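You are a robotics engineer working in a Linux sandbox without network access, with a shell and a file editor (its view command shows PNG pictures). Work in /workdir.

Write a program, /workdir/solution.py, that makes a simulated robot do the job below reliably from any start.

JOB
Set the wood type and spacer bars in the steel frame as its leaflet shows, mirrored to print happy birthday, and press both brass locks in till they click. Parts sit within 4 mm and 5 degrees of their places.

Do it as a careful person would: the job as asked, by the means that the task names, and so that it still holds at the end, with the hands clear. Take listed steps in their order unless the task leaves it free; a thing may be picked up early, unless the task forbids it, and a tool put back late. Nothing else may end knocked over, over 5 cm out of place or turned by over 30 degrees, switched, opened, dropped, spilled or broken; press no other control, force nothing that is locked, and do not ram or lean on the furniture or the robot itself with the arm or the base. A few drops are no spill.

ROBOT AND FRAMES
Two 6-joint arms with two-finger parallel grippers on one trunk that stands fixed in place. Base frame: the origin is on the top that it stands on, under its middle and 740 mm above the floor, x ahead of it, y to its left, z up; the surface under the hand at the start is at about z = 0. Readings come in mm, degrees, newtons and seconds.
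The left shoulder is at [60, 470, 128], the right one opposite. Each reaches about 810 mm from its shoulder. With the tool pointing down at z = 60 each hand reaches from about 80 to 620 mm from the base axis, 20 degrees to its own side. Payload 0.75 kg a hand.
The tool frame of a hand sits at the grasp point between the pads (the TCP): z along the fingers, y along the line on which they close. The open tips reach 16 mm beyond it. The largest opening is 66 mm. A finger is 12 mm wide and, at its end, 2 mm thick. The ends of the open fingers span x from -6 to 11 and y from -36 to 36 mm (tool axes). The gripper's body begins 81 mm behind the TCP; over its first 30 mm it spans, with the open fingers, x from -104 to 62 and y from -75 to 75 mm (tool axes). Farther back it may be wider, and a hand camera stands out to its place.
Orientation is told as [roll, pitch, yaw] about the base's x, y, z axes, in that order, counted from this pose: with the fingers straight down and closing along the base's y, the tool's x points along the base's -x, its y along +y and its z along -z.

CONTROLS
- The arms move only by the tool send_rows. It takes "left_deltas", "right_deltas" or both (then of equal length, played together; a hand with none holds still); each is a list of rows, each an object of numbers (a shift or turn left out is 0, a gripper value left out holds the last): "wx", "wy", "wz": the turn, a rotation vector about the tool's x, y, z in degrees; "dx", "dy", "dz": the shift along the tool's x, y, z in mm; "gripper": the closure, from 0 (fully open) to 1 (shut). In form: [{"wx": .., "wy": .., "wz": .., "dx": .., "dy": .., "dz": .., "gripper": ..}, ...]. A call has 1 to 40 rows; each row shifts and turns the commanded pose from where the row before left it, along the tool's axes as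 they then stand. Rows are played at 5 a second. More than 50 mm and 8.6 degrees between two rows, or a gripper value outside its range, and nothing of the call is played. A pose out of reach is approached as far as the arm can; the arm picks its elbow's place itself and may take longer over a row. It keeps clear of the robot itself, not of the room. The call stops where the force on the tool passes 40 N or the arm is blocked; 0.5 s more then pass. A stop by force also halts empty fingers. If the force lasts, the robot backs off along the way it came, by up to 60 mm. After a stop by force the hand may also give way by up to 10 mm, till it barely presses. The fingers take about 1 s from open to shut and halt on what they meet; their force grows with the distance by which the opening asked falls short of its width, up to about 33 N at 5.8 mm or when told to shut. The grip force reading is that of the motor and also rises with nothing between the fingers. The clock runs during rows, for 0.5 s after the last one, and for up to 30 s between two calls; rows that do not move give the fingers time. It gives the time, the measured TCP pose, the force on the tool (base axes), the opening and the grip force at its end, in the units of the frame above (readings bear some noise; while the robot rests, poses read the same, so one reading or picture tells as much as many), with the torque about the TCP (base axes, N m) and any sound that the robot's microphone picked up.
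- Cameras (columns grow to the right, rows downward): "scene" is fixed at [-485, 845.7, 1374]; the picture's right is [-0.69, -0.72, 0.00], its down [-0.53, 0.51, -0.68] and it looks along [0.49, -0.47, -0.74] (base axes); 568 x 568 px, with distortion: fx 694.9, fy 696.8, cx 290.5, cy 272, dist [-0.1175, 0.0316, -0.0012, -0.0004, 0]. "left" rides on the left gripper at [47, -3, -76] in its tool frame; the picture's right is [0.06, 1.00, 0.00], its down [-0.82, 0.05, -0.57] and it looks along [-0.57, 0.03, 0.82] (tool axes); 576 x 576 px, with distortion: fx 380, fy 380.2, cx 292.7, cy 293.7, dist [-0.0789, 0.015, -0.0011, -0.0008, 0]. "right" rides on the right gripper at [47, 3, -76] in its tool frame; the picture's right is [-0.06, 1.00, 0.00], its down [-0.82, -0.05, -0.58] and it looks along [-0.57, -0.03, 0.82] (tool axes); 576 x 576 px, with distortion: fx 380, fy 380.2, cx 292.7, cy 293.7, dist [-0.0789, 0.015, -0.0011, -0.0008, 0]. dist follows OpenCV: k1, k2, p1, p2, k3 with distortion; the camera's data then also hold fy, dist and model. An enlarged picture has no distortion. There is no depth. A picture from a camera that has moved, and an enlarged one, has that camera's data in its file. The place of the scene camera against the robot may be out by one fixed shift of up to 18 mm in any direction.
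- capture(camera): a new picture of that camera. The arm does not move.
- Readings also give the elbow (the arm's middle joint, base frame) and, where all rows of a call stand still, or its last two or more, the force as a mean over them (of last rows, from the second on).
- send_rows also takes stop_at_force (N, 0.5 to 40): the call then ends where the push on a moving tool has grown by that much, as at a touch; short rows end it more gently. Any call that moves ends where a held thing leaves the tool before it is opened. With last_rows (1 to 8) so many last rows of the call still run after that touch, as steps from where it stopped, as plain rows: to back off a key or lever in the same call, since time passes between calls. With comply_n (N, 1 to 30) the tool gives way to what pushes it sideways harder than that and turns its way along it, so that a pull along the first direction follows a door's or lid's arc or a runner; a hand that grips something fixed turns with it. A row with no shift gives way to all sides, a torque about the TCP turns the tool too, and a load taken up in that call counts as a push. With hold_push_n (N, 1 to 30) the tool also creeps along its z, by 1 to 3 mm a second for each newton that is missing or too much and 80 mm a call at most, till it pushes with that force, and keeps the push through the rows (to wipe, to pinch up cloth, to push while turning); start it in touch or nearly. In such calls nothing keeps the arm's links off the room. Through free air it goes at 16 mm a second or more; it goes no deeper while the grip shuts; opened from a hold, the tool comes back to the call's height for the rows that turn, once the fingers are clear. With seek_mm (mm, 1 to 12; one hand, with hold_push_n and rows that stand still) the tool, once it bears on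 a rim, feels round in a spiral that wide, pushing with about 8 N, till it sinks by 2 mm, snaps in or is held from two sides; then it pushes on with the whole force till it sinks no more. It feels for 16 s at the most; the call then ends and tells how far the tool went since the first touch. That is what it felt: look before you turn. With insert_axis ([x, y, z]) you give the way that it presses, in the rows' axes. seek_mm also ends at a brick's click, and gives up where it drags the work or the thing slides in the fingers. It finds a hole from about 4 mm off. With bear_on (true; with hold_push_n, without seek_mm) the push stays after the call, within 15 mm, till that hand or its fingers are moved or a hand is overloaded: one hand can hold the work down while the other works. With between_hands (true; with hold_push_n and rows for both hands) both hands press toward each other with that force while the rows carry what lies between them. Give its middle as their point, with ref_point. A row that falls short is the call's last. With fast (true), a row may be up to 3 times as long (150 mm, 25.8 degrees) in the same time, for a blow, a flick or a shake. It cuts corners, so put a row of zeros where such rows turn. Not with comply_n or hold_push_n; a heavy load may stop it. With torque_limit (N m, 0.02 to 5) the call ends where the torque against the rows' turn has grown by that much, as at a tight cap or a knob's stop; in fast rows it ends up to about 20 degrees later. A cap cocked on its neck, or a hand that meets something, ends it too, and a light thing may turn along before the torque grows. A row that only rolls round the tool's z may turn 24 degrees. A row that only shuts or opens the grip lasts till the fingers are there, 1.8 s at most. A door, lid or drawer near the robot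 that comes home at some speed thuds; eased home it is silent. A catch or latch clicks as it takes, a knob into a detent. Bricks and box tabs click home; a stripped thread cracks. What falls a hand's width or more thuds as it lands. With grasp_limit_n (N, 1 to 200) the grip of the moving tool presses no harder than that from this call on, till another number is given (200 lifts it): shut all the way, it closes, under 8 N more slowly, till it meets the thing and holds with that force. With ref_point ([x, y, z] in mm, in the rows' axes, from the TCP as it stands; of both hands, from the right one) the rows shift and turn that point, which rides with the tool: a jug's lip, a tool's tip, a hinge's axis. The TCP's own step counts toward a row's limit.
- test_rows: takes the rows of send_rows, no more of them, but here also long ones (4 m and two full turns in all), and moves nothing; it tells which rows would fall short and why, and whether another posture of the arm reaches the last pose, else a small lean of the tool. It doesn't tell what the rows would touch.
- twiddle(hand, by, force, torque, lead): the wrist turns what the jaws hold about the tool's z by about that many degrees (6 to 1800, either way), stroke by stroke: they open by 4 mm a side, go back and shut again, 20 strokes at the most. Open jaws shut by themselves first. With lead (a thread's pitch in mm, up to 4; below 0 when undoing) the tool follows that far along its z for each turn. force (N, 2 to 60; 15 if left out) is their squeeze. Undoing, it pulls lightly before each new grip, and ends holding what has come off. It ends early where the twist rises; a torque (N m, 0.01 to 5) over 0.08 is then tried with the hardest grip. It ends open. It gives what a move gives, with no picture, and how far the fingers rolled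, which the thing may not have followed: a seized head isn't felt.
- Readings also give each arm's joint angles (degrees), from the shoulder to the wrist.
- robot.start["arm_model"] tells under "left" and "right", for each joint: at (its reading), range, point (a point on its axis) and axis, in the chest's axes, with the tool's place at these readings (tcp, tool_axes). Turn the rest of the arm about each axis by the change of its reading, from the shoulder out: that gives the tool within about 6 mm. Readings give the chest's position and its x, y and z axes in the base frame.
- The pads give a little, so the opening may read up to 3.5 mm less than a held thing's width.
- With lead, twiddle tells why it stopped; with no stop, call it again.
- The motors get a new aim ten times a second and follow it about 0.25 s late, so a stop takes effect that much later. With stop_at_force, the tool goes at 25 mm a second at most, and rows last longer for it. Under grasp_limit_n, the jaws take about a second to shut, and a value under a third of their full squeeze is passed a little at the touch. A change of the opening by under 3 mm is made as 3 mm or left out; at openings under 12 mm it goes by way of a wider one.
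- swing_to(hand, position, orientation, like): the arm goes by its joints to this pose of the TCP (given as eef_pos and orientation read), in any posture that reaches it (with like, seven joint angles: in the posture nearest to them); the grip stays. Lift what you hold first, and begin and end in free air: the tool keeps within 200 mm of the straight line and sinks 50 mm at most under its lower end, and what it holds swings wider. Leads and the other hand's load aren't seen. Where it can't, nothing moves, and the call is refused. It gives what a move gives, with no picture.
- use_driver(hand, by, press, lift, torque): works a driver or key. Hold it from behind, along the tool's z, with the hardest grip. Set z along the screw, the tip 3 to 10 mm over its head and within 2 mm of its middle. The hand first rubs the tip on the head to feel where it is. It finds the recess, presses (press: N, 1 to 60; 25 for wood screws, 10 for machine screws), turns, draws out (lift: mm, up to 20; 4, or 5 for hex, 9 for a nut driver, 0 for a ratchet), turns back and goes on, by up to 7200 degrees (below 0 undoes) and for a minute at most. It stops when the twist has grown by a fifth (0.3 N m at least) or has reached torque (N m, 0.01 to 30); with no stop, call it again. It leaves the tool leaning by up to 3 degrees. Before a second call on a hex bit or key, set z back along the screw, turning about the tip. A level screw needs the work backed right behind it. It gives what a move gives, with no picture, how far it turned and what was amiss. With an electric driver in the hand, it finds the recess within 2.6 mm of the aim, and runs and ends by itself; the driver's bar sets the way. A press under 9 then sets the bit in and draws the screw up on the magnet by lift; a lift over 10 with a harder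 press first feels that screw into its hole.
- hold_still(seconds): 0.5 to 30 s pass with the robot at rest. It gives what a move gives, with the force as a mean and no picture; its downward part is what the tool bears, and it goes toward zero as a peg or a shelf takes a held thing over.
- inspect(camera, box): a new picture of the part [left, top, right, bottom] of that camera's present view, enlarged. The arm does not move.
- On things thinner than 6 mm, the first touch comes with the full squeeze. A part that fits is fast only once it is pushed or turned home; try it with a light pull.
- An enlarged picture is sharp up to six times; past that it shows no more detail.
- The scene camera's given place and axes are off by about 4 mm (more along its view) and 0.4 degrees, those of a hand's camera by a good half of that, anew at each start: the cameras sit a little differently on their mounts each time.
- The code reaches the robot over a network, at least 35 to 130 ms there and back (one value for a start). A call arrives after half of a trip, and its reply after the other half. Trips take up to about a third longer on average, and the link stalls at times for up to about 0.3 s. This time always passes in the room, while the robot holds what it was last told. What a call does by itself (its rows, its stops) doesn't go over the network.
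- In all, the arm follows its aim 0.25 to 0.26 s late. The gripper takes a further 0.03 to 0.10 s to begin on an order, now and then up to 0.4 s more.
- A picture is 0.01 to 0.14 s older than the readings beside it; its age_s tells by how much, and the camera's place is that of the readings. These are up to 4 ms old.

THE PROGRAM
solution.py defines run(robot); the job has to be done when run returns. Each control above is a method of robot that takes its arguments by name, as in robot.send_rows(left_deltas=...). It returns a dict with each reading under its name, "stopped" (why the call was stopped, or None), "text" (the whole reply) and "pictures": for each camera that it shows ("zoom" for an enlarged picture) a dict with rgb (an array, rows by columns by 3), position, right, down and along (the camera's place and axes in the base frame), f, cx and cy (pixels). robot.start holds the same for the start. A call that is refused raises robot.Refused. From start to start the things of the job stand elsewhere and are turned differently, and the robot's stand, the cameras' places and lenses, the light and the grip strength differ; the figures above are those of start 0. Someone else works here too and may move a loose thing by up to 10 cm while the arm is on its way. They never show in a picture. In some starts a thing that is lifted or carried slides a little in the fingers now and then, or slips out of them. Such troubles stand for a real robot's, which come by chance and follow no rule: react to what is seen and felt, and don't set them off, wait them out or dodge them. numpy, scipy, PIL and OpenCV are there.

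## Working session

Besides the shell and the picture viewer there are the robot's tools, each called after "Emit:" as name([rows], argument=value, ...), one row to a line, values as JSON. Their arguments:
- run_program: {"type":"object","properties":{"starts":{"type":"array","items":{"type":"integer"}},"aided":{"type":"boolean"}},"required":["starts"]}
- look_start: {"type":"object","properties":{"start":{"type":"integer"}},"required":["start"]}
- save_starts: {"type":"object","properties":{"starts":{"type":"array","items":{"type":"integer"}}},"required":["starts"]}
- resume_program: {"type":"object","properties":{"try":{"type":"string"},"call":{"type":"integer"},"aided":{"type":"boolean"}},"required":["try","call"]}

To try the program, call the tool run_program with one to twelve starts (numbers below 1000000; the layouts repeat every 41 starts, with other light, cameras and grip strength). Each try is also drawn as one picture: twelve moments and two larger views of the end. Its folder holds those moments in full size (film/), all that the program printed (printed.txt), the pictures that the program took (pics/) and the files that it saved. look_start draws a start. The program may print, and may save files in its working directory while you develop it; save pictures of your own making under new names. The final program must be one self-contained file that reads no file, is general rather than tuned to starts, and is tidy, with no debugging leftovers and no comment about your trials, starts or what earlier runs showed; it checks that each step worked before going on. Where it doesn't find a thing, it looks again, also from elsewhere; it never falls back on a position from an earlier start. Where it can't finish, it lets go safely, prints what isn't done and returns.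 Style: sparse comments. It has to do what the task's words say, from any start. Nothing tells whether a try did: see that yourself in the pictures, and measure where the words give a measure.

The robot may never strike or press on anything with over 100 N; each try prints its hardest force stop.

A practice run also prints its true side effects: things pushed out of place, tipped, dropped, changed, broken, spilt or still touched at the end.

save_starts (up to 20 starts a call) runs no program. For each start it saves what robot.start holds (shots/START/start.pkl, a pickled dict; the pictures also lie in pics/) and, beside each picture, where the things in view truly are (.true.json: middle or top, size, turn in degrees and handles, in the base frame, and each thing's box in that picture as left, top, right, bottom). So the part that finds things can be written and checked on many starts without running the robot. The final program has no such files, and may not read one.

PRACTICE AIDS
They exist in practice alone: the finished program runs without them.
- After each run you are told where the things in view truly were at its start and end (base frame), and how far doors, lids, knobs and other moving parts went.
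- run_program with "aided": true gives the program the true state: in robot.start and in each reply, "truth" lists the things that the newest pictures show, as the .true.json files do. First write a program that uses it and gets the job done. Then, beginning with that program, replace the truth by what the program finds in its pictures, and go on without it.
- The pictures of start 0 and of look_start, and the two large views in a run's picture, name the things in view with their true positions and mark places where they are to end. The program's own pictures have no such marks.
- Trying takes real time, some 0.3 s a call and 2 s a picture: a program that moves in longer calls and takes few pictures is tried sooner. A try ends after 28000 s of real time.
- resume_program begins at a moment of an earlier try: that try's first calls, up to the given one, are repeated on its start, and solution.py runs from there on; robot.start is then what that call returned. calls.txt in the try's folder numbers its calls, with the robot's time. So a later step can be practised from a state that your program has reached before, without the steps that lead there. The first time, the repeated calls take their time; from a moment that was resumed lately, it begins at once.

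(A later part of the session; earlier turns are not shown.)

```bash
cd /workdir; wc -l w/src/*.py; cat w/cfg.py; cat w/cfg_faults.py
```

```text
  129 w/src/a_geom.py
  132 w/src/b_shapes.py
  190 w/src/c_view.py
  244 w/src/c_wfind.py
  257 w/src/d_arm.py
  265 w/src/e_bench.py
  322 w/src/f_fetch.py
  443 w/src/g_job.py
 1982 total
RESUME='/workdir/runs/029_start26/state17.pkl';UNTIL=99;EXTRA=None;QUIET=True
RESUME=None;UNTIL=99;EXTRA=None;QUIET=True
# per start: faults for bars 0,8,17 as (dx,dy,z,yaw)
FAULTS={31:[(0,-4,10,0),None,(-5,0,12,0)],32:[(0,5,10,0),None,(0,-5,12,0)],34:[(0,-12,10,0),None,(0,6,12,0)],35:[(0,14,10,0),None,(7,0,22,0)],
 36:[(0,-33,10,0),None,(0,-16,12,0)],39:[(0,35,10,0),None,(-12,0,12,3)],40:[None,(0,-5,10,0),None],78:[None,(0,6,10,0),(20,0,24,12)],
 41:[None,(0,-25,10,0),None],42:[(-30,0,12,35),(0,22,10,0),None],43:[None,(42,0,24,8),None],52:[(22,0,12,0),(-15,0,12,-20),None]}
def SETUP(job):
    F=FAULTS[int(os.getcwd().split('start')[-1])];orig=job.set_bar
    def bad(arm,slot):
        k=[0,8,17].index(SLOTS.index(slot));f,F[k]=F[k],None
        if f is None: return orig(arm,slot)
        x=slot.p[0] if k==2 else min([FAR]+[t.p[0]-t.part.half[0] for t in job.placed])-SETBACK-8.5
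        P=shift(x,0,slot.p[2]);print('FAULT',k,f)
        job.lower(arm,P,[(f[0],f[1]*arm.side,f[2]+6,0,f[3]),(f[0],f[1]*arm.side,f[2],0,f[3])],38)
        job.leave(arm,slot,P)
    job.set_bar=bad
```

```bash
cd /workdir/w; cat src/g_job.py
```

```text
SETBACK = 10.0
NUDGES = np.array([pose(Rz(a), (x, y, 0)) for x, y, a in grid(np.arange(-9, 9.1, 1.5), np.arange(-7.5, 7.6, 1.5), range(-20, 21, 5))])


def slots():
    """The leaflet's parts in order, with their poses in the frame; each row starts from the -y wall."""
    out, x = [], FAR
    for names in (["bar"], ROWS[0][::-1], ["bar"], ROWS[1][::-1], ["bar"]):
        y = -81.0 - (len(names) > 1)
        for part in (PARTS[name] for name in names):
            out.append(Thing(part, shift(x - part.half[0], y + part.half[1], FLOOR + part.half[2])))
            y += 2 * part.half[1]
        x -= 2 * part.half[0]
    lock = PARTS["lock"]
    return out + [Thing(lock, shift((NEAR + TEETH) / 2, s * np.mean(NOTCH), FLOOR + lock.half[2])) for s in (-1, 1)]


SLOTS = slots()
LAST_BAR = SLOTS[-3]


def error(thing):
    return untwist(inv(thing.slot.T) @ thing.T)


class Checker(Fetcher):
    """Looks into the frame, and takes out what lies there amiss."""

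    def __init__(self, robot):
        super().__init__(robot)
        self.astray, self.unfelt = False, None
        self.missing, self.strays, self.clicked = [], [], []

    def sight(self, arm):
        """A picture over the frame. Returns it with the frame's pose as this hand sees it, and updates the grip."""
        view = arm.view()
        others = self.set_parts() + ([self.check_grip(arm, view)] if arm.held else [])
        A = adjoint(inv(self.frame) @ view.T)
        fit = track(view, FRAME, self.frame, A @ arm.camera_doubt(arm.q) @ A.T + doubt(2, 2, 0.1, 0.01, 0.01, 0.7), others)
        if fit.quality < 0.45:
            self.astray = True
            raise Mishap("the frame is not where it was")
        self.frame = level(fit.T, SLAB)
        return view, fit.T

    def find_frame(self):
        arm = self.active
        for far, toward in ((300, EYE[2]), (330, np.array([-0.3, 0.3 * arm.side, 1]))):
            view = self.look(arm, self.frame[:3, 3], far, toward)
            fit = view and search_frame(view, self.frame[:2, 3])
            if fit and fit.quality > 0.45:
                self.frame, self.astray = level(fit.T, SLAB), False
                return

    def overlook(self, arm, x, y, z, R=None):
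        """A picture from a hand pose over the frame, or from as near to it as the arm gets."""
        R = leaning(arm.side, 25) if R is None else R
        poses = [self.frame @ pose(R, (x + d, y + arm.side * d, z)) for d in range(0, 100, 10)]
        self.travel(arm, next((T for T in poses if arm.reaches(T, 4) is not None), poses[-1]), 66)
        return self.sight(arm)

    def measure(self, view, F, thing):
        """Fits a set part anew. Tells whether it stands flat in the frame, or None if too little of it shows."""
        part, T = thing.part, F @ level(thing.T, thing.slot.p[2])
        if view.sees(apply(T, part.rim[0])).mean() < (0.5 if part.kind == "bar" else 0.8):
            return None
        others = [Thing(t.part, F @ t.T).box for t in self.placed if t is not thing] + moved(F, FRAME.solids)
        if part.kind == "block":
            match, seen = view.letter_match(part, T @ NUDGES)
            match *= np.minimum(seen + 0.3, 1)
            if match.max() < 0.62:
                return False
            fit = view.fit(part, T @ NUDGES[match.argmax()], doubt(1, 1, 0.2, 0.3, 0.3, 3), (2, 1.5, 1, 1), others)
        else:
            fit = track(view, part, T, doubt(2, 2, 0.2, 0.3, 0.3, 3), others)
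        thing.quality = fit.quality
        if fit.quality > 0.46:
            thing.T = inv(F) @ fit.T
        if part.kind == "bar":
            thing.slide = max(thing.slide, view.bar_slide(F @ shift(y=-thing.p[1]) @ thing.T, others), key=abs)
        return bool(fit.quality > 0.46 and abs(thing.slide) < 4.5)

    def review(self, things):
        """Measures set parts from high above, and from nearer where need be. Returns those that are amiss."""
        arm, amiss = self.active, []
        for thing in things:
            thing.slide = 0.0

        def unproven(things, *spot):
            view, F = self.overlook(arm, *spot)
            return [t for t in things if not self.measure(view, F, t)]

        doubtful = unproven(things, -5, 0, 140) if things else []
        while doubtful:
            thing = doubtful[0]
            for R in (leaning(arm.side, 25), Rx(-20 * arm.side) @ DOWN):
                if thing in doubtful:
                    doubtful = unproven(doubtful, *thing.p[:2], 95, R)
            if thing in doubtful:
                amiss.append(doubtful.pop(0))
        return amiss

    def row(self, slot=None):
        """The set parts in a slot's row; by default, in the row begun last."""
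        return [t for t in self.placed if t.slot.p[0] == (slot or self.placed[-1].slot).p[0]]

    def verify(self, things):
        for thing in self.review([t for t in things if t not in self.clicked]):
            if thing.part.kind == "bar":
                self.unfelt = thing
            else:
                self.unset(thing)
            raise Mishap(f"the {thing.part.name} does not stand as it should")

    def unset(self, thing):
        """Gives up a set part, and the blocks set after it in its row."""
        later = self.placed[self.placed.index(thing) + 1:] if thing.part.kind == "block" else []
        self.placed = [t for t in self.placed if t is not thing and t not in later]
        self.missing.append(thing.part)
        loose = [Thing(t.part, self.frame @ t.T, 150) for t in later]
        self.things += loose
        self.strays += loose

    def stray_in(self, view, F, part, near=None):
        """A part that lies anyhow in or on the frame, sought where its colour shows and no known thing accounts for that."""
        finder = Finder(view, F[:2, 3], 200, None)
        heights = np.full((finder.size,) * 2, SLAB, np.float32)
        for B, half in sorted(moved(self.frame, FRAME.solids) + self.set_parts(), key=lambda b: b[0][2, 3] + b[1][2]):
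            top = corners((B, half - (1.5, 1.5, 0)))
            cv2.fillConvexPoly(heights, cv2.convexHull(np.round(top[:, :2] - finder.origin).astype(np.int32)), top[:, 2].max())

        def drop(T):
            ray = (T[:, :3, 3] - view.eye) / (T[:, 2:3, 3] - view.eye[2])
            middles = view.eye + ray[:, None] * (np.arange(SLAB + 6, SLAB + 60, 2)[:, None] - view.eye[2])
            P = middles[:, :, None] + (part.rim[0][::2] @ T[:, :3, :3].transpose(0, 2, 1))[:, None]
            free = (P[..., 2] > sample(heights, P[..., :2] - finder.origin, cv2.INTER_NEAREST) - 1.5).all(2)
            T = T.copy()
            T[:, :3, 3] = middles[np.arange(len(T)), free.argmax(1)]
            return T

        sound = [finder.outline(Thing(t.part, F @ t.T).box) for t in self.placed
                 if t.part.kind == part.kind and self.measure(view, F, t) is not False]
        if near is None:
            patch = (finder.maps[part.colour] > 0.1) * finder.outline(moved(F, [span(-112, 112, -128, 128, 0, RIM)])[0])
            for known in sound + [finder.outline(t.box) for t in self.things]:
                patch[cv2.dilate(known, np.ones((5, 5))) > 0] = 0
            patch, seeds = cv2.GaussianBlur(patch.astype(np.float32), (0, 0), 7), []
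            while patch.max() > 0.15 and len(seeds) < 4:
                seeds.append(np.array(np.unravel_index(patch.argmax(), patch.shape)[::-1]))
                cv2.circle(patch, seeds[-1].tolist(), 20, 0, -1)
        else:
            seeds = [np.round(finder.flat(near))]
        found = [t for t in (finder.fallen(part, uv, drop) for uv in seeds) if t.strength > (0.4 if near is None else 0.25)]
        found = [t for t in found if all(known[finder.outline(t.box) > 0].mean() < 0.6 for known in sound)]
        return max(found, key=lambda t: t.score, default=None)

    def find_stray(self, part):
        arm = self.active
        stray = self.stray_in(*self.overlook(arm, -5, 0, 150), part)
        if stray is None and self.look(arm, self.frame[:3, 3], 260, np.array([-0.35, 0.2 * arm.side, 1])):
            stray = self.stray_in(*self.sight(arm), part)
        if stray:
            self.things.append(stray)
            self.strays.append(stray)
        return stray

    def lifting(self, thing):
        obstacles = self.obstacles(thing)
        grasps = (grasp for least in (0.8, -1.5, -4) for grasp, _ in self.other_grasps(thing, obstacles, False, least))
        return next(filter(self.allowed, grasps), None)

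    def clear_out(self):
        """Takes one step toward a frame that holds nothing but well set parts."""
        if self.missing:
            self.find_stray(self.missing[-1])
            self.missing.pop()
        else:
            stray = next((t for t in self.strays[::-1] if self.lifting(t)), None)
            if stray is None:
                raise Failure(f"the {self.strays[-1].part.name} lies amiss in the frame and cannot be gripped")
            grasp = self.lifting(stray)
            self.travel(grasp.arm, above(grasp.T, 60), 66)
            seen = self.stray_in(*self.sight(grasp.arm), stray.part, stray.p)
            self.strays.remove(stray)
            self.missing.append(stray.part)
            if seen and seen.overlaps(stray):
                stray.T = seen.T
                grasp = self.lifting(stray)
            try:
                taken = seen and grasp and self.pick(grasp)
            finally:
                self.things = [t for t in self.things if t is not stray]
            if not taken:
                raise Mishap(f"the stray {stray.part.name} was not caught")
            self.missing.pop()
            grasp.tries = 3
            self.put_aside(grasp.arm)
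        if not self.missing and not self.strays:
            self.verify(self.row())


class Job(Checker):
    def lower(self, arm, P, ways, free_height=26):
        """Takes the held part along poses given as (x, y, z, roll, yaw) from P, feeling its way. Returns where it got to."""

        def hand(F, x, y, z, roll=0, yaw=0):
            return F @ P @ pose(Rz(yaw) @ Rx(roll), (x, y, z)) @ arm.held.G

        x, y, z, *turns = ways[0]
        self.travel(arm, hand(self.frame, x, y, max(z, free_height) + 14, *turns))
        _, F = self.sight(arm)
        arm.settle([hand(F, x, y, max(z, free_height), *turns)])
        for way in ways:
            arm.glide([hand(F, *way)], 6 if way is ways[0] else 3, touching=True)
            reached = (inv(F @ P) @ arm.T @ inv(arm.held.G))[:3, 3]
            if reached[2] > max(way[2], 0) + 10:
                raise Mishap(f"the {arm.held.part.name} does not go down")
        return reached

    def leave(self, arm, slot, P):
        """Lets go of a part in the frame, and looks whether it and its row stand as they should."""
        thing = Thing(slot.part, level(P, slot.p[2]), slot=slot)
        self.placed.append(thing)
        self.unfelt = thing if slot.part.kind == "bar" else None
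        self.let_go(arm, 7)
        if not self.unfelt:
            view, F = self.sight(arm)
            self.verify([t for t in self.row(slot) if self.measure(view, F, t) is False or t is thing and not t.quality])

    def set_block(self, arm, slot):
        row, P = self.row(slot), shift(-SETBACK) @ slot.T
        gap = float(np.clip(error(row[-1])[1], 0, 10)) if row else 0
        if slot.p[1] + slot.part.half[1] > 78:
            ways = [(0, 5 + gap, 14), (0, -3, 14), (0, -1.5, -2.5)]
        else:
            ways = [(0, 6 + gap, 2.5), (0, -3, 2), (0, -2, -2.5)]
        reached = self.lower(arm, P, ways)
        if reached[2] > 5.5:
            raise Mishap(f"the {slot.part.name} does not go down")
        self.leave(arm, slot, P @ shift(*reached))

    def set_bar(self, arm, slot):
        """The far end goes in first and against the wall. The last bar leaves no room for a finger, so its near end drops."""
        s = arm.side
        if slot is LAST_BAR:
            P, ways = slot.T, [(-6, 4, 30, 8, 1.5), (-6, 4, 19, 8, 1.5), (1, 4, 18, 8, 1.5), (1, 4, 12, 8, 1), (1.5, -7, 12, 8, 0)]
        else:
            x = min([FAR] + [t.p[0] - t.part.half[0] for t in self.placed]) - SETBACK - slot.part.half[0]
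            P, ways = shift(x, 0, slot.p[2]), [(0, 4, 10, 5, 0), (0, -4, 9.5, 5, 0), (0, -2, -2, 0, 0)]
        reached = self.lower(arm, P, [np.multiply(way, (1, s, 1, s, s)) for way in ways], 38 if slot is LAST_BAR else 32)
        if reached[2] > max(ways[-1][2], 0) + 5.5 or s * reached[1] < -4.5:
            raise Mishap("the bar does not go in")
        self.leave(arm, slot, P @ shift(reached[0]))

    def set_lock(self, arm, slot):
        s = arm.side
        ways = [(-3, 4, 10.5, 9), (4, 4, 9, 9), (3, 4, 3.5, 9), (3, -5, 2.5, 9), (2, -4, 0, 3), (0.5, -1.5, -2.5, 0)]
        self.lower(arm, slot.T, [np.multiply(way, (1, s, 1, s)) for way in ways], 28)
        self.leave(arm, slot, slot.T)

    def poking(self, arm, point):
        """How an arm's shut fingers have to lean to push at a point of the frame with their tips, if it can."""
        for cost, (lean, roll) in enumerate(((18, 20), (18, 32), (12, 38), (6, 38), (0, 38))):
            T = pose(Rx(-roll * arm.side) @ Ry(-lean) @ DOWN, point) @ shift(1.5, 0, -16)
            if all(arm.reaches(self.frame @ shift(*d) @ T, 4) is not None for d in ((0, 0, -10), (0, 0, 30), (26, 0, 0))):
                return max(cost, 2), T
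        return 99, None

    def stroke(self, strokes, prefer=None):
        """Draws the shut fingertips from each start along its way, lifting them in between. Returns their heights at the ends."""
        todo, heights = list(strokes), []
        while todo:
            costs = {arm: [self.poking(arm, start)[0] for start, _ in todo] for arm in self.arms}
            arm = min(self.arms, key=lambda a: (costs[a][0], sum(costs[a]), a is not (prefer or self.active)))
            if costs[arm][0] == 99:
                raise Failure("the set parts are out of reach")
            batch = [todo.pop(0) for _ in itertools.takewhile(lambda cost: cost <= costs[arm][0], costs[arm])]
            _, F = self.overlook(arm, *batch[0][0][:2], 100, Rx(-20 * arm.side) @ DOWN)
            path = [0]
            for start, way in batch:
                tip, lift = self.poking(arm, start)[1], max(38 - start[2], 5)
                arm.settle(path + [F @ above(tip, lift)], 3)
                arm.glide([F @ tip, F @ shift(*way) @ tip], 4, touching=True)
                here = inv(F) @ arm.T
                heights.append(apply(here, fingers(0))[:, 2].min())
                back = shift(*-4 * unit(np.array(way, float))) @ here
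                path = [F @ back, F @ above(back, tip[2, 3] + lift - back[2, 3])]
            arm.glide(path + [above(path[-1], 15), 66], 8)
        return heights

    def seat(self, bar):
        """Feels whether both ends of a bar are down, and coaxes them in if not."""
        top = FLOOR + 2 * bar.part.half[2]
        for _ in range(4):
            amiss = self.review([bar])
            x, s, jut = bar.p[0], np.sign(bar.slide), abs(bar.slide)
            if jut < 10:
                sides = self.active.side, -self.active.side
                heights = np.array(self.stroke([((x + 4, 60 * s, top + 24), (0, 0, -28)) for s in sides])) - top
                if heights.max() > 16 or heights.min() < -3.5 and amiss:
                    break
                if heights.max() < 4.5 and (np.ptp(heights) < 3.5 or not amiss):
                    self.unfelt = None
                    return
                s = sides[heights.argmax()]
                if bar.slot is LAST_BAR:
                    self.stroke([((x - 22, y * s, RIM + 3.5), (19, 0, 0)) for y in (72, -72)])
            self.stroke([((x + 4, (93 + jut) * s, top + 4), (0, -(16 + jut) * s, 0))], self.arms[int(s < 0)])
        self.unfelt = None
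        self.unset(bar)
        raise Mishap("a bar does not lie as it should")

    def close_up(self):
        """Pushes the row or bar set last, and all ahead of it, against the far wall."""
        front = self.row()
        for beyond in (6, 8, 11):
            behind = [t for t in front[::-1] if error(t)[0] < -1.7]
            if not behind:
                return
            self.stroke([((t.p[0] - t.part.half[0] - 6, t.p[1], FLOOR + (6 if t.part.kind == "bar" else 15)),
                          (6 - error(t)[0] + beyond, 0, 0)) for t in behind])
            for thing in self.placed:
                thing.T = shift(-error(thing)[0]) @ thing.T if thing in behind or thing not in front else thing.T
            self.verify(front)
        if min(error(t)[0] for t in front) < -3:
            raise Mishap("the set parts do not close up")

    def press(self, lock):
        """Presses on a lock with the shut fingers, harder and harder till it clicks."""
        top = (lock.p[0] - 1.2, lock.p[1], FLOOR + 2 * lock.part.half[2])
        arms = sorted(self.arms, key=lambda a: -a.side * apply(self.frame, lock.p)[1])
        for arm, lean in itertools.product(arms, (0, 8, 16)):
            tip = pose(Ry(lean) @ Rz(90 * arm.side) @ Ry(8) @ DOWN, top) @ shift(-3.5, 0, -16)
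            if all(arm.reaches(self.frame @ above(tip, z), 5) is not None for z in (-35, 70)):
                break
        self.travel(arm, self.frame @ above(tip, 70), 66)
        _, F = self.sight(arm)
        arm.settle([0, F @ above(tip, 16)])
        before = arm.clicks
        for depth in (12, 20, 27, 33):
            arm.glide([F @ above(tip, -depth)], 4, touching=True)
            height = (inv(F) @ arm.T - tip)[2, 3]
            if arm.clicks > before or abs(height) > 5.5:
                break
        if arm.clicks > before:
            self.clicked.append(lock)
        arm.glide([F @ above(tip, 10), F @ above(tip, 30), 66, F @ above(tip, 70)], 8)
        if lock not in self.clicked:
            lock.tries += 1
            if height > 5.5 or lock.tries > 2 or self.review([lock]):
                self.unset(lock)
            raise Mishap("a lock does not click")

    def advance(self):
        slot = next((s for s in SLOTS if all(t.slot is not s for t in self.placed)), None)
        if self.slab is None:
            self.explore()
        elif self.missing or self.strays:
            self.clear_out()
        elif self.unfelt:
            self.seat(self.unfelt)
        elif slot is None:
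            self.press(next(t for t in self.placed[-2:] if t not in self.clicked))
        else:
            if self.placed and not self.active.held and (slot is LAST_BAR or slot.part.kind == "block" and not self.row(slot)):
                self.close_up()
            arm = self.fetch(slot.part.name, self.frame @ slot.T)
            if arm:
                dict(block=self.set_block, bar=self.set_bar, lock=self.set_lock)[slot.part.kind](arm, slot)
            elif not self.find_stray(slot.part):
                raise Failure(f"no {slot.part.name} could be found and taken")

    def rise(self):
        arm = self.active
        clear = above(arm.T, 85 - arm.T[2, 3])
        if arm.T[2, 3] < 80 and arm.reaches(clear) is not None:
            arm.glide([clear], 8)

    def recover(self):
        arm = self.active
        self.rise()
        if self.astray:
            self.find_frame()
        if arm.held:
            arm.held.tries += 1
            if arm.held.rest is not None or arm.held.tries > 1:
                self.put_aside(arm)
                self.verify([] if self.missing or self.strays else self.row())
        if arm.lost:
            lost, arm.lost, known = arm.lost, None, list(self.things)
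            self.missing.append(lost.part)
            self.search_near(lost.p)
            new = [t for t in self.things if t.part.kind == lost.part.kind and t.strength > 0.6 and not any(t.overlaps(k) for k in known)]
            if new and distance(lost.p, moved(self.frame, [span(-82, 82, -98, 98, 0, 300)])[0]) > 25:
                self.missing.pop()

    def work(self):
        troubled, mishaps = False, 0
        while len(self.clicked) < 2:
            try:
                if troubled:
                    self.recover()
                troubled = False
                self.advance()
            except Mishap as mishap:
                troubled, mishaps = True, mishaps + 1
                print("Trying again:", mishap)
                if mishaps > 20:
                    raise Failure(mishap)

    def withdraw(self):
        """Leaves the hands empty and clear."""
        for _ in range(3):
            with contextlib.suppress(Mishap, Failure):
                self.rise()
                if self.active.held:
                    self.put_aside(self.active)
                    self.rise()
                return

    def shortcomings(self):
        """What is not done, after a last look at the frame."""
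        out = [f"the {s.part.name} is not set" for s in SLOTS if all(t.slot is not s for t in self.placed)]
        out += ["a lock has not clicked"] * (2 - len(self.clicked))
        try:
            amiss = self.review(self.placed)
        except Mishap as mishap:
            return out + [f"the last check failed: {mishap}"]
        amiss += [t for t in self.placed if t not in amiss and (norm(error(t)[:2]) > 4 or abs(error(t)[5]) > 5)]
        return out + [f"the {t.part.name} looks out of place" for t in amiss]


def run(robot):
    job = Job(robot)
    try:
        job.work()
    except Exception as reason:
        print("Stopped:", reason)
    job.withdraw()
    left = job.shortcomings()
    print("Not done: " + "; ".join(left) if left else "The type is set and both locks have clicked.")
```

```bash
cd /workdir/w; cat src/a_geom.py src/b_shapes.py src/c_view.py
```

```text
import contextlib
import copy
import itertools

import cv2
import numpy as np
from numpy.lib.stride_tricks import sliding_window_view
from numpy.linalg import inv, norm
from scipy.spatial.transform import Rotation

cv2.setNumThreads(1)


class Failure(Exception):
    """The job cannot be finished."""


class Mishap(Exception):
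    """A step went wrong and is to be tried again."""


def Rx(deg):
    c, s = np.cos(np.radians(deg)), np.sin(np.radians(deg))
    return np.array([[1, 0, 0], [0, c, -s], [0, s, c]])


def Ry(deg):
    c, s = np.cos(np.radians(deg)), np.sin(np.radians(deg))
    return np.array([[c, 0, s], [0, 1, 0], [-s, 0, c]])


def Rz(deg):
    c, s = np.cos(np.radians(deg)), np.sin(np.radians(deg))
    return np.array([[c, -s, 0], [s, c, 0], [0, 0, 1]])


EYE = np.eye(3)
DOWN = np.diag([-1.0, 1.0, -1.0])


def pose(R=EYE, p=(0, 0, 0)):
    T = np.eye(4)
    T[:3, :3], T[:3, 3] = R, p
    return T


def shift(x=0, y=0, z=0):
    return pose(EYE, (x, y, z))


def apply(T, P):
    return np.asarray(P, float) @ T[:3, :3].T + T[:3, 3]


def turn(deg):
    return cv2.Rodrigues(np.radians(np.asarray(deg, float)))[0]


def twist(v):
    return pose(turn(v[3:]), v[:3])


def untwist(T):
    return np.r_[T[:3, 3], Rotation.from_matrix(T[:3, :3]).as_rotvec(degrees=True)]


def heading(T):
    return np.degrees(np.arctan2(T[1, 0] - T[0, 1], T[0, 0] + T[1, 1]))


def level(T, z):
    return pose(Rz(heading(T)), (*T[:2, 3], z))


def unit(v):
    return v / (norm(v, axis=-1, keepdims=True) + 1e-12)


def angle(a, b):
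    return np.degrees(np.arccos(np.clip(unit(a) @ unit(b), -1, 1)))


def span(x0, x1, y0, y1, z0, z1):
    """A box as (pose, half sizes)."""
    return shift((x0 + x1) / 2, (y0 + y1) / 2, (z0 + z1) / 2), np.abs([x1 - x0, y1 - y0, z1 - z0]) / 2


def moved(T, boxes):
    return [(T @ B, half) for B, half in boxes]


def grid(*axes):
    return np.array(list(itertools.product(*axes)), float)


CORNERS = grid(*[(-1, 1)] * 3)


def corners(box):
    return apply(box[0], CORNERS * box[1])


def distance(P, box):
    """Signed distance of points from a box."""
    d = np.abs((P - box[0][:3, 3]) @ box[0][:3, :3]) - box[1]
    return norm(np.maximum(d, 0), axis=-1) + np.minimum(d.max(-1), 0)


def hidden(P, eye, boxes):
    out = np.zeros(len(P), bool)
    for T, half in boxes:
        a = (P - T[:3, 3]) @ T[:3, :3]
        d = (eye - P) @ T[:3, :3] + 1e-9
        t1, t2 = (0.15 - half - a) / d, (half - 0.15 - a) / d
        near, far = np.minimum(t1, t2).max(1), np.maximum(t1, t2).min(1)
        out |= (near < far) & (far > 0) & (near < 1)
    return out


def along(segments, step):
    """Points and directions sampled along line segments."""
    P, D = [], []
    for a, b in np.asarray(segments, float):
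        n = max(1, round(norm(b - a) / step))
        P.append(a + np.outer((np.arange(n) + 0.5) / n, b - a))
        D.append(np.tile(unit(b - a), (n, 1)))
    return np.vstack(P), np.vstack(D)




# Measures in mm. A part's x runs up its letter, its z out of its face; its origin is the body's middle.
ROWS = (("flower", "Y", "P", "P", "A", "H", "flower"), ("Y", "A", "D", "H", "T", "R", "I", "B"))
WIDTHS = dict(flower=28, H=22, A=24, P=20, Y=20, B=21, I=12, R=22, T=19, D=22)
SLAB = 9.0
FLOOR, RIM = 5.0, 15.0
FAR, SIDE, TEETH, NEAR, NOTCH = 66.7, 82.0, -54.7, -68.8, (17.0, 63.0)
OUTER = (80.6, 96.0)
WOOD, INK, BRASS, ORANGE = range(8, 12)


def bowl(stem, tip, top, bottom):
    r = min((top - bottom) / 2, 8.5)
    a = np.radians(np.arange(0, 181, 12))
    arc = np.column_stack([tip + r * (1 - np.sin(a)), np.where(a < np.pi / 2, top - r, bottom + r) + r * np.cos(a)])
    return [(stem, top), *arc, (stem, bottom)]


def stem(u):
    return [(u, -18), (u, 18)]


GLYPHS = dict(
    H=[stem(-7.1), stem(7.1), [(-7, 0), (7, 0)]],
    I=[stem(0)],
    T=[stem(0), [(-9, 12.6), (9, 12.6)]],
    Y=[[(-7, 18), (0, -2), (7, 18)], [(0, -2), (0, -18)]],
    A=[[(-8.5, -18), (0, 16), (8.5, -18)], [(-5, -6.2), (5, -6.2)]],
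    P=[stem(6), bowl(6, -5.7, 12.6, -1.6)],
    R=[stem(7), bowl(7, -6.7, 12.6, -0.5), [(-0.3, -0.5), (-7.7, -18)]],
    B=[stem(6.5), bowl(6.5, -5.5, 12.6, 0.6), bowl(6.5, -6.5, 0.6, -12.6)],
    D=[stem(7), bowl(7, -7, 12.6, -12.6)],
)


def ink_of(name, half, k=8):
    """The dark marks on a part's face, drawn at k pixels per mm as seen from above."""
    mid = np.array([half[1], half[0]]) * k
    im = np.zeros((2 * mid[::-1]).astype(int) + 1, np.uint8)

    def px(uv):
        return np.round(mid + np.multiply(uv, (k, -k))).astype(np.int32)

    if name == "flower":
        for r, size, a in [(0, 2.7, 0)] + [(7.1, 3.15, np.radians(30 + 60 * i)) for i in range(6)]:
            cv2.circle(im, px((r * np.cos(a), r * np.sin(a))).tolist(), round(size * k), 1, -1)
    elif name in GLYPHS:
        cv2.polylines(im, [px(line) for line in GLYPHS[name]], False, 1, round(3.7 * k))
        im[:5 * k // 2] = im[-5 * k // 2:] = im[:, :2 * k] = im[:, -2 * k:] = 0
    return im, lambda p: ((mid - p) / k)[..., ::-1]


class Shape:
    """A thing's edges (points P, directions D) and its solid boxes."""

    def __init__(self, segments, solids, step):
        self.P, self.D = along(segments, step)
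        self.solids = solids


class Part(Shape):
    def __init__(self, name, size, relief, colour):
        self.name, self.half, self.colour = name, np.array(size) / 2, colour
        self.kind = name if name in ("bar", "lock") else "block"
        self.twofold = name in ("flower", "H", "I", "bar", "lock")
        self.bulk = shift(z=relief / 2), self.half + (0, 0, relief / 2)
        ends = CORNERS * self.half
        segments = [(a, b) for a, b in itertools.combinations(ends, 2) if (a != b).sum() == 1]
        super().__init__(segments, [(shift(), self.half)], 4 if name == "bar" else 2)
        self.rim = along(segments, 8 if name == "bar" else 4)
        self.body = len(self.P)
        ink, to_mm = ink_of(name, self.half)
        top = self.half[2] + relief
        for c in cv2.findContours(ink, cv2.RETR_LIST, cv2.CHAIN_APPROX_NONE)[0]:
            xy = to_mm(c[:, 0])
            d = np.roll(xy, -5, 0) - np.roll(xy, 5, 0)
            keep = [i for i in range(8, len(xy), 20) if norm(d[i]) > 1.1]
            self.P = np.vstack([self.P, np.column_stack([xy[keep], np.full(len(keep), top)])])
            self.D = np.vstack([self.D, np.column_stack([unit(d[keep]), np.zeros(len(keep))])])
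        spots = []
        for axis, s in itertools.product(range(3), (-1, 1)):
            if (axis, s) == (2, 1) and ink.any():
                continue
            grids = [np.linspace(-h + 2.5, h - 2.5, max(2, round(h / 4))) for h in self.half]
            grids[axis] = [s * self.half[axis]]
            face = list(itertools.product(*grids))
            spots += [(*p, *(s * EYE[axis]), 4 * self.half.prod() / self.half[axis] / len(face), colour) for p in face]
        for area, z, kind, least in ((ink, top, INK, 9), (1 - ink, top - relief / 3, colour, 11)) if ink.any() else ():
            depth = cv2.distanceTransform(np.pad(area, 1), cv2.DIST_L2, 3)[1:-1, 1:-1]
            found = []
            while depth.max() >= min(least, 1.2 * 8 * relief + 1):
                v, u = np.unravel_index(depth.argmax(), depth.shape)
                found.append(to_mm(np.array([u, v])))
                cv2.circle(depth, (int(u), int(v)), 30, 0, -1)
            spots += [(*p, z, 0, 0, 1, area.sum() / 64 / len(found), kind) for p in found]
        self.spots = np.array(spots)
        uv = grid(*(np.arange(12, n - 8, 10) for n in ink.shape[::-1])).astype(int)
        self.pattern = cv2.blur(ink.astype(np.float32), (7, 7))[uv[:, 1], uv[:, 0]]
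        self.face = np.column_stack([to_mm(uv), np.full(len(uv), top)])

    def drop(self, R):
        """How far the part reaches below its origin when turned by R."""
        return -corners((pose(R) @ self.bulk[0], self.bulk[1]))[:, 2].min()


def frame_shape():
    (X, Y), (n0, n1) = OUTER, NOTCH
    half = [(FAR, SIDE), (TEETH, SIDE), (TEETH, n1), (NEAR, n1), (NEAR, n0), (TEETH, n0)]
    inner = half + [(x, -y) for x, y in half[::-1]]
    segments = []
    for ring, low in (([(X, Y), (X, -Y), (-X, -Y), (-X, Y)], 0), (inner, FLOOR)):
        segments += [((*a, z), (*b, z)) for a, b in zip(ring, ring[1:] + ring[:1]) for z in (low, RIM)]
    walls = [(FAR, X, -Y, Y), (-X, NEAR, -Y, Y), (-X, X, SIDE, Y), (-X, X, -Y, -SIDE),
             (-X, TEETH, -n0, n0), (-X, TEETH, n1, Y), (-X, TEETH, -Y, -n1)]
    return Shape(segments, [span(*w, 0, RIM) for w in walls] + [span(-X, X, -Y, Y, 0, FLOOR)], 4)


def finger_shape(opening, length=45):
    segments = []
    for s in (-1, 1):
        y, z = s * opening / 2, 16 - length
        back = y + s * 0.04 * length
        segments += [((-1.5, y, 16), (8.6, y, 16)), ((-1.5, y, 16), (-1.5 - 0.17 * length, back, z)),
                     ((8.6, y + s * 1.5, 16), (8.6 + 0.24 * length, y + s * (1.5 + 0.32 * length), z))]
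    return Shape(segments, [], 1.5)


FRAME = frame_shape()
PARTS = {name: Part(name, (34, w, 20), 3, WOOD) for name, w in WIDTHS.items()}
PARTS["bar"] = Part("bar", (17, 162, 15), 0, ORANGE)
PARTS["lock"] = Part("lock", (13, 45, 22), 0, BRASS)


def finger_points(opening, grow=0.0):
    """The corners of the two fingers in the tool frame."""
    out = []
    for s in (-1, 1):
        out.append(np.array([(x, s * (opening / 2 + y), 16 - d)
                             for d in (-grow, 85) for x in (-1.5 - grow - 0.17 * d, 8.6 + grow + 0.24 * d)
                             for y in (0.04 * d - grow, 1.5 + grow + 0.32 * d)]))
    return out


def sample(im, uv, mode=cv2.INTER_LINEAR):
    flat = uv.reshape(-1, uv.shape[-2], 2).astype(np.float32)
    return cv2.remap(im, flat, None, mode).reshape(uv.shape[:-1] + im.shape[2:])


class View:
    """An undistorted picture and the pose T of its camera."""

    def __init__(self, pic, T):
        self.T, self.f, self.c = T, pic["f"], np.array([pic["cx"], pic["cy"]])
        self.K = np.array([[self.f, 0, self.c[0]], [0, self.f, self.c[1]], [0, 0, 1]])
        lens = self.K.copy()
        lens[1, 1] = pic.get("fy", self.f)
        self.rgb = cv2.undistort(np.ascontiguousarray(pic["rgb"]), lens, np.array(pic.get("dist", [0.0] * 5)), None, self.K)
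        self.log = cv2.GaussianBlur(np.log(self.rgb.astype(np.float32) + 25), (0, 0), 0.7)
        self.free = self.all()

    def all(self):
        return np.pad(np.ones(np.subtract(self.rgb.shape[:2], 6), np.uint8), 3)

    def unmasked(self):
        view = copy.copy(self)
        view.free = self.all()
        return view

    @property
    def eye(self):
        return self.T[:3, 3]

    def pixels(self, Pc):
        return Pc[..., :2] / np.maximum(Pc[..., 2:], 5) * self.f + self.c

    def project(self, P):
        return self.pixels(apply(inv(self.T), P))

    def cover(self, mask, P, value=0):
        """Paints over the hull of some points."""
        Pc = apply(inv(self.T), P)
        front, back = Pc[Pc[:, 2] >= 6], Pc[Pc[:, 2] < 6]
        cuts = [a + (b - a) * (a[2] - 6) / (a[2] - b[2]) for a in front for b in back]
        if len(front):
            cv2.fillConvexPoly(mask, cv2.convexHull(np.round(self.pixels(np.array([*front, *cuts]))).astype(np.int32)), value)

    def sees(self, P):
        return sample(self.free, self.project(P)[None], cv2.INTER_NEAREST)[0] > 0

    def letter_match(self, part, T):
        """How well a block's face shows its letter at each of the poses T, and how much of it shows."""
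        uv = self.project(part.face @ T[:, :3, :3].transpose(0, 2, 1) + T[:, None, :3, 3])
        seen = sample(self.free, uv, cv2.INTER_NEAREST)
        a, b = (unit(seen * (m - ((m * seen).sum(1) / (seen.sum(1) + 1e-6))[:, None]))
                for m in (sample(self.log, uv) @ (-2, 0, 1), part.pattern))
        return (a * b).sum(1), seen.mean(1)

    def bar_slide(self, T, others=()):
        """How far along its length a bar lies from T, judged by where its colour ends."""
        half, u, slides = PARTS["bar"].half, np.arange(20, 130, 0.5), [0]
        for s in (-1, 1):
            P = apply(T, grid((-3, 0, 3), s * u, half[2:] + 0.5))
            red = sample(self.log, self.project(P)[None])[0] @ (2, -2.8, 0.8)
            red[~self.sees(P) | hidden(P, self.eye, others)] = np.nan
            fall = np.nan_to_num(np.correlate(red.reshape(3, -1).mean(0), np.sign(np.arange(4, -5, -1)) / 4))
            k = (fall > max(0.22, 0.6 * fall.max())).argmax()
            if fall[k] > 0.22:
                slides.append(s * (u[4 + k + fall[k:k + 8].argmax()] - half[1]))
        return max(slides, key=abs)

    def edge_offsets(self, uv, t, sigma):
        """How far from each point, across its edge, the picture has an edge, and how clear that is."""
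        n = t[:, ::-1] * (1, -1)
        s = np.arange(-int(2 * sigma) - 2, int(2 * sigma) + 2.1, 0.5)
        Q = uv[:, None] + n[:, None] * s[:, None]
        line = sum(sample(self.log, Q + t[:, None] * k) for k in (-1.5, 0, 1.5)) / 3
        free = sample(self.free, Q, cv2.INTER_NEAREST)
        G = norm(line[:, 4:] - line[:, :-4], axis=2)
        a, b, c = G[:, :-2], G[:, 1:-1], G[:, 2:]
        peak = np.tanh(b / 0.25) * (b >= a) * (b > c) * free[:, 5:-1] * free[:, 1:-5]
        k = (peak * np.exp(-0.5 * (s[3:-3] / sigma) ** 2)).argmax(1)
        a, b, c, peak = (m[np.arange(len(k)), k] for m in (a, b, c, peak))
        return n, s[3:-3][k] + 0.25 * (a - c) / np.minimum(a - 2 * b + c, -1e-6) * (peak > 0), peak

    def fit(self, shape, T, cov, sigmas=(4, 2.5, 1.5, 1), others=(), mean=None):
        """Moves a shape from T onto the picture's edges; cov is the doubt of mean, in the shape's axes."""
        mean, prior = T if mean is None else mean, inv(cov)
        seen = ~hidden(shape.P, apply(inv(T), self.eye), shape.solids) & ~hidden(apply(T, shape.P), self.eye, others)
        seen &= self.sees(apply(T, shape.P))
        P, D = shape.P[seen], shape.D[seen]
        if len(P) < 8:
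            return Fit(T, np.zeros((6, 6)), seen, np.zeros(len(P)))
        for sigma in sigmas:
            M = inv(self.T) @ T
            Pc = apply(M, P)
            uv = self.pixels(Pc)
            n, r, clear = self.edge_offsets(uv, unit(self.pixels(Pc + 0.5 * D @ M[:3, :3].T) - uv), sigma)
            g = (np.column_stack([n, -(n * Pc[:, :2]).sum(1) / Pc[:, 2]]) * self.f / Pc[:, 2:]) @ M[:3, :3]
            J = np.hstack([g, np.radians(np.cross(P, g))])
            pull, x = prior @ untwist(inv(mean) @ T), np.zeros(6)
            for _ in range(4):
                w = clear * np.exp(-0.5 * (r / sigma) ** 2) / (1 + (2 * (r - J @ x) / sigma) ** 2) / sigma ** 2
                info = J.T @ (J * w[:, None])
                x = np.linalg.solve(info + prior, J.T @ (w * r) - pull)
            T = T @ twist(x)
        return Fit(T, info, seen, clear * np.exp(-0.5 * ((r - J @ x) / sigma) ** 2))


class Fit:
    def __init__(self, T, info, seen, match):
        self.T, self.info, self.seen, self.match = T, info, seen, match
        self.quality = match.sum() / (len(match) + 5)


def doubt(*sigmas):
    return np.diag(np.square(np.array(sigmas, float)))


class Plan:
    """A view laid out flat on the level z around a centre, with maps of its edges by direction."""

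    def __init__(self, view, centre, z, reach, mm):
        self.view, self.z, self.mm = view, z, mm
        self.size = 2 * int(reach / mm) + 1
        self.origin = np.asarray(centre[:2], float) - mm * (self.size // 2)
        W = inv(view.T)
        self.H = view.K @ np.column_stack([W[:3, 0] * mm, W[:3, 1] * mm, apply(W, (*self.origin, z))])
        blur = 0.4 * mm * view.f / norm(view.eye - (*centre[:2], z))
        self.free = self.warp(view.free, cv2.INTER_NEAREST)
        soft = cv2.GaussianBlur(self.warp(cv2.GaussianBlur(view.log, (0, 0), blur)), (0, 0), 0.7)
        gx, gy = cv2.Sobel(soft, -1, 1, 0) / 8, cv2.Sobel(soft, -1, 0, 1) / 8
        xx, xy, yy = ((a * b).sum(2) for a, b in ((gx, gx), (gx, gy), (gy, gy)))
        clear = np.tanh(np.sqrt(xx + yy) / 0.07) * cv2.erode(self.free, np.ones((3, 3))) / (xx + yy + 1e-9)
        self.maps = []
        for a in np.arange(8) * np.pi / 4:
            agree = np.maximum((xx - yy) * np.cos(a) + 2 * xy * np.sin(a), 0) * clear
            self.maps.append(agree.astype(np.float32))

    def warp(self, im, mode=cv2.INTER_LINEAR):
        return cv2.warpPerspective(im, self.H, (self.size,) * 2, flags=mode | cv2.WARP_INVERSE_MAP)

    def flat(self, P):
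        eye = self.view.eye
        xy = eye[:2] + (P[..., :2] - eye[:2]) * (self.z - eye[2]) / (P[..., 2:] - eye[2])
        return (xy - self.origin) / self.mm

    def edges(self, P, D):
        """Places and map numbers of edge points."""
        uv = self.flat(P)
        t = self.flat(P + D) - uv
        return uv, np.round(np.arctan2(t[..., 0], -t[..., 1]) / (np.pi / 8)).astype(int) % 8


def search_frame(view, guess, reach=130):
    """The frame's pose in a view whose camera pose is still rough."""
    plan = Plan(view, guess, SLAB + RIM, reach + 150, 2.0)
    maps = [cv2.GaussianBlur(m, (0, 0), 0.8) for m in plan.maps]
    n, found = int(reach / 2), []
    for yaw, z in itertools.product(range(-20, 21, 4), (-15, 0, 15)):
        T = pose(Rz(yaw), (*guess[:2], SLAB + z))
        keep = ~hidden(FRAME.P, apply(inv(T), view.eye), FRAME.solids)
        uv, k = plan.edges(apply(T, FRAME.P[keep][::2]), FRAME.D[keep][::2] @ T[:3, :3].T)
        uv = np.clip(np.round(uv).astype(int), n, plan.size - n - 1)
        score = sum(maps[c][v - n:v + n + 1, u - n:u + n + 1] for (u, v), c in zip(uv, k)) / len(k)
        i, j = np.unravel_index(score.argmax(), score.shape)
        found.append((score.max(), shift(2 * (j - n), 2 * (i - n)) @ T))
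    fits = []
    for _, T in sorted(found, key=lambda f: -f[0])[:6]:
        for sigmas in ((6, 5, 4, 3), (3, 2, 1.5, 1, 1)):
            fit = view.fit(FRAME, T, doubt(20, 20, 20, 5, 5, 5), sigmas)
            T = fit.T
        fits.append(fit)
    return max(fits, key=lambda f: f.match.sum())


def track(view, shape, T, cov, others=(), spread=2.0):
    """A shape's pose in a view, near T."""
    starts = spread * np.array([(0, 0, 0), (1, 1, 0), (1, -1, 0), (-1, 1, 0), (-1, -1, 0), (0, 0, 1), (0, 0, -1)])
    sigmas = max(3, spread * view.f / norm(view.eye - T[:3, 3])), 3, 2, 1.5, 1
    fits = [view.fit(shape, T @ shift(*d), cov, sigmas, others, T) for d in starts]
    return max(fits, key=lambda f: f.match.sum())
```

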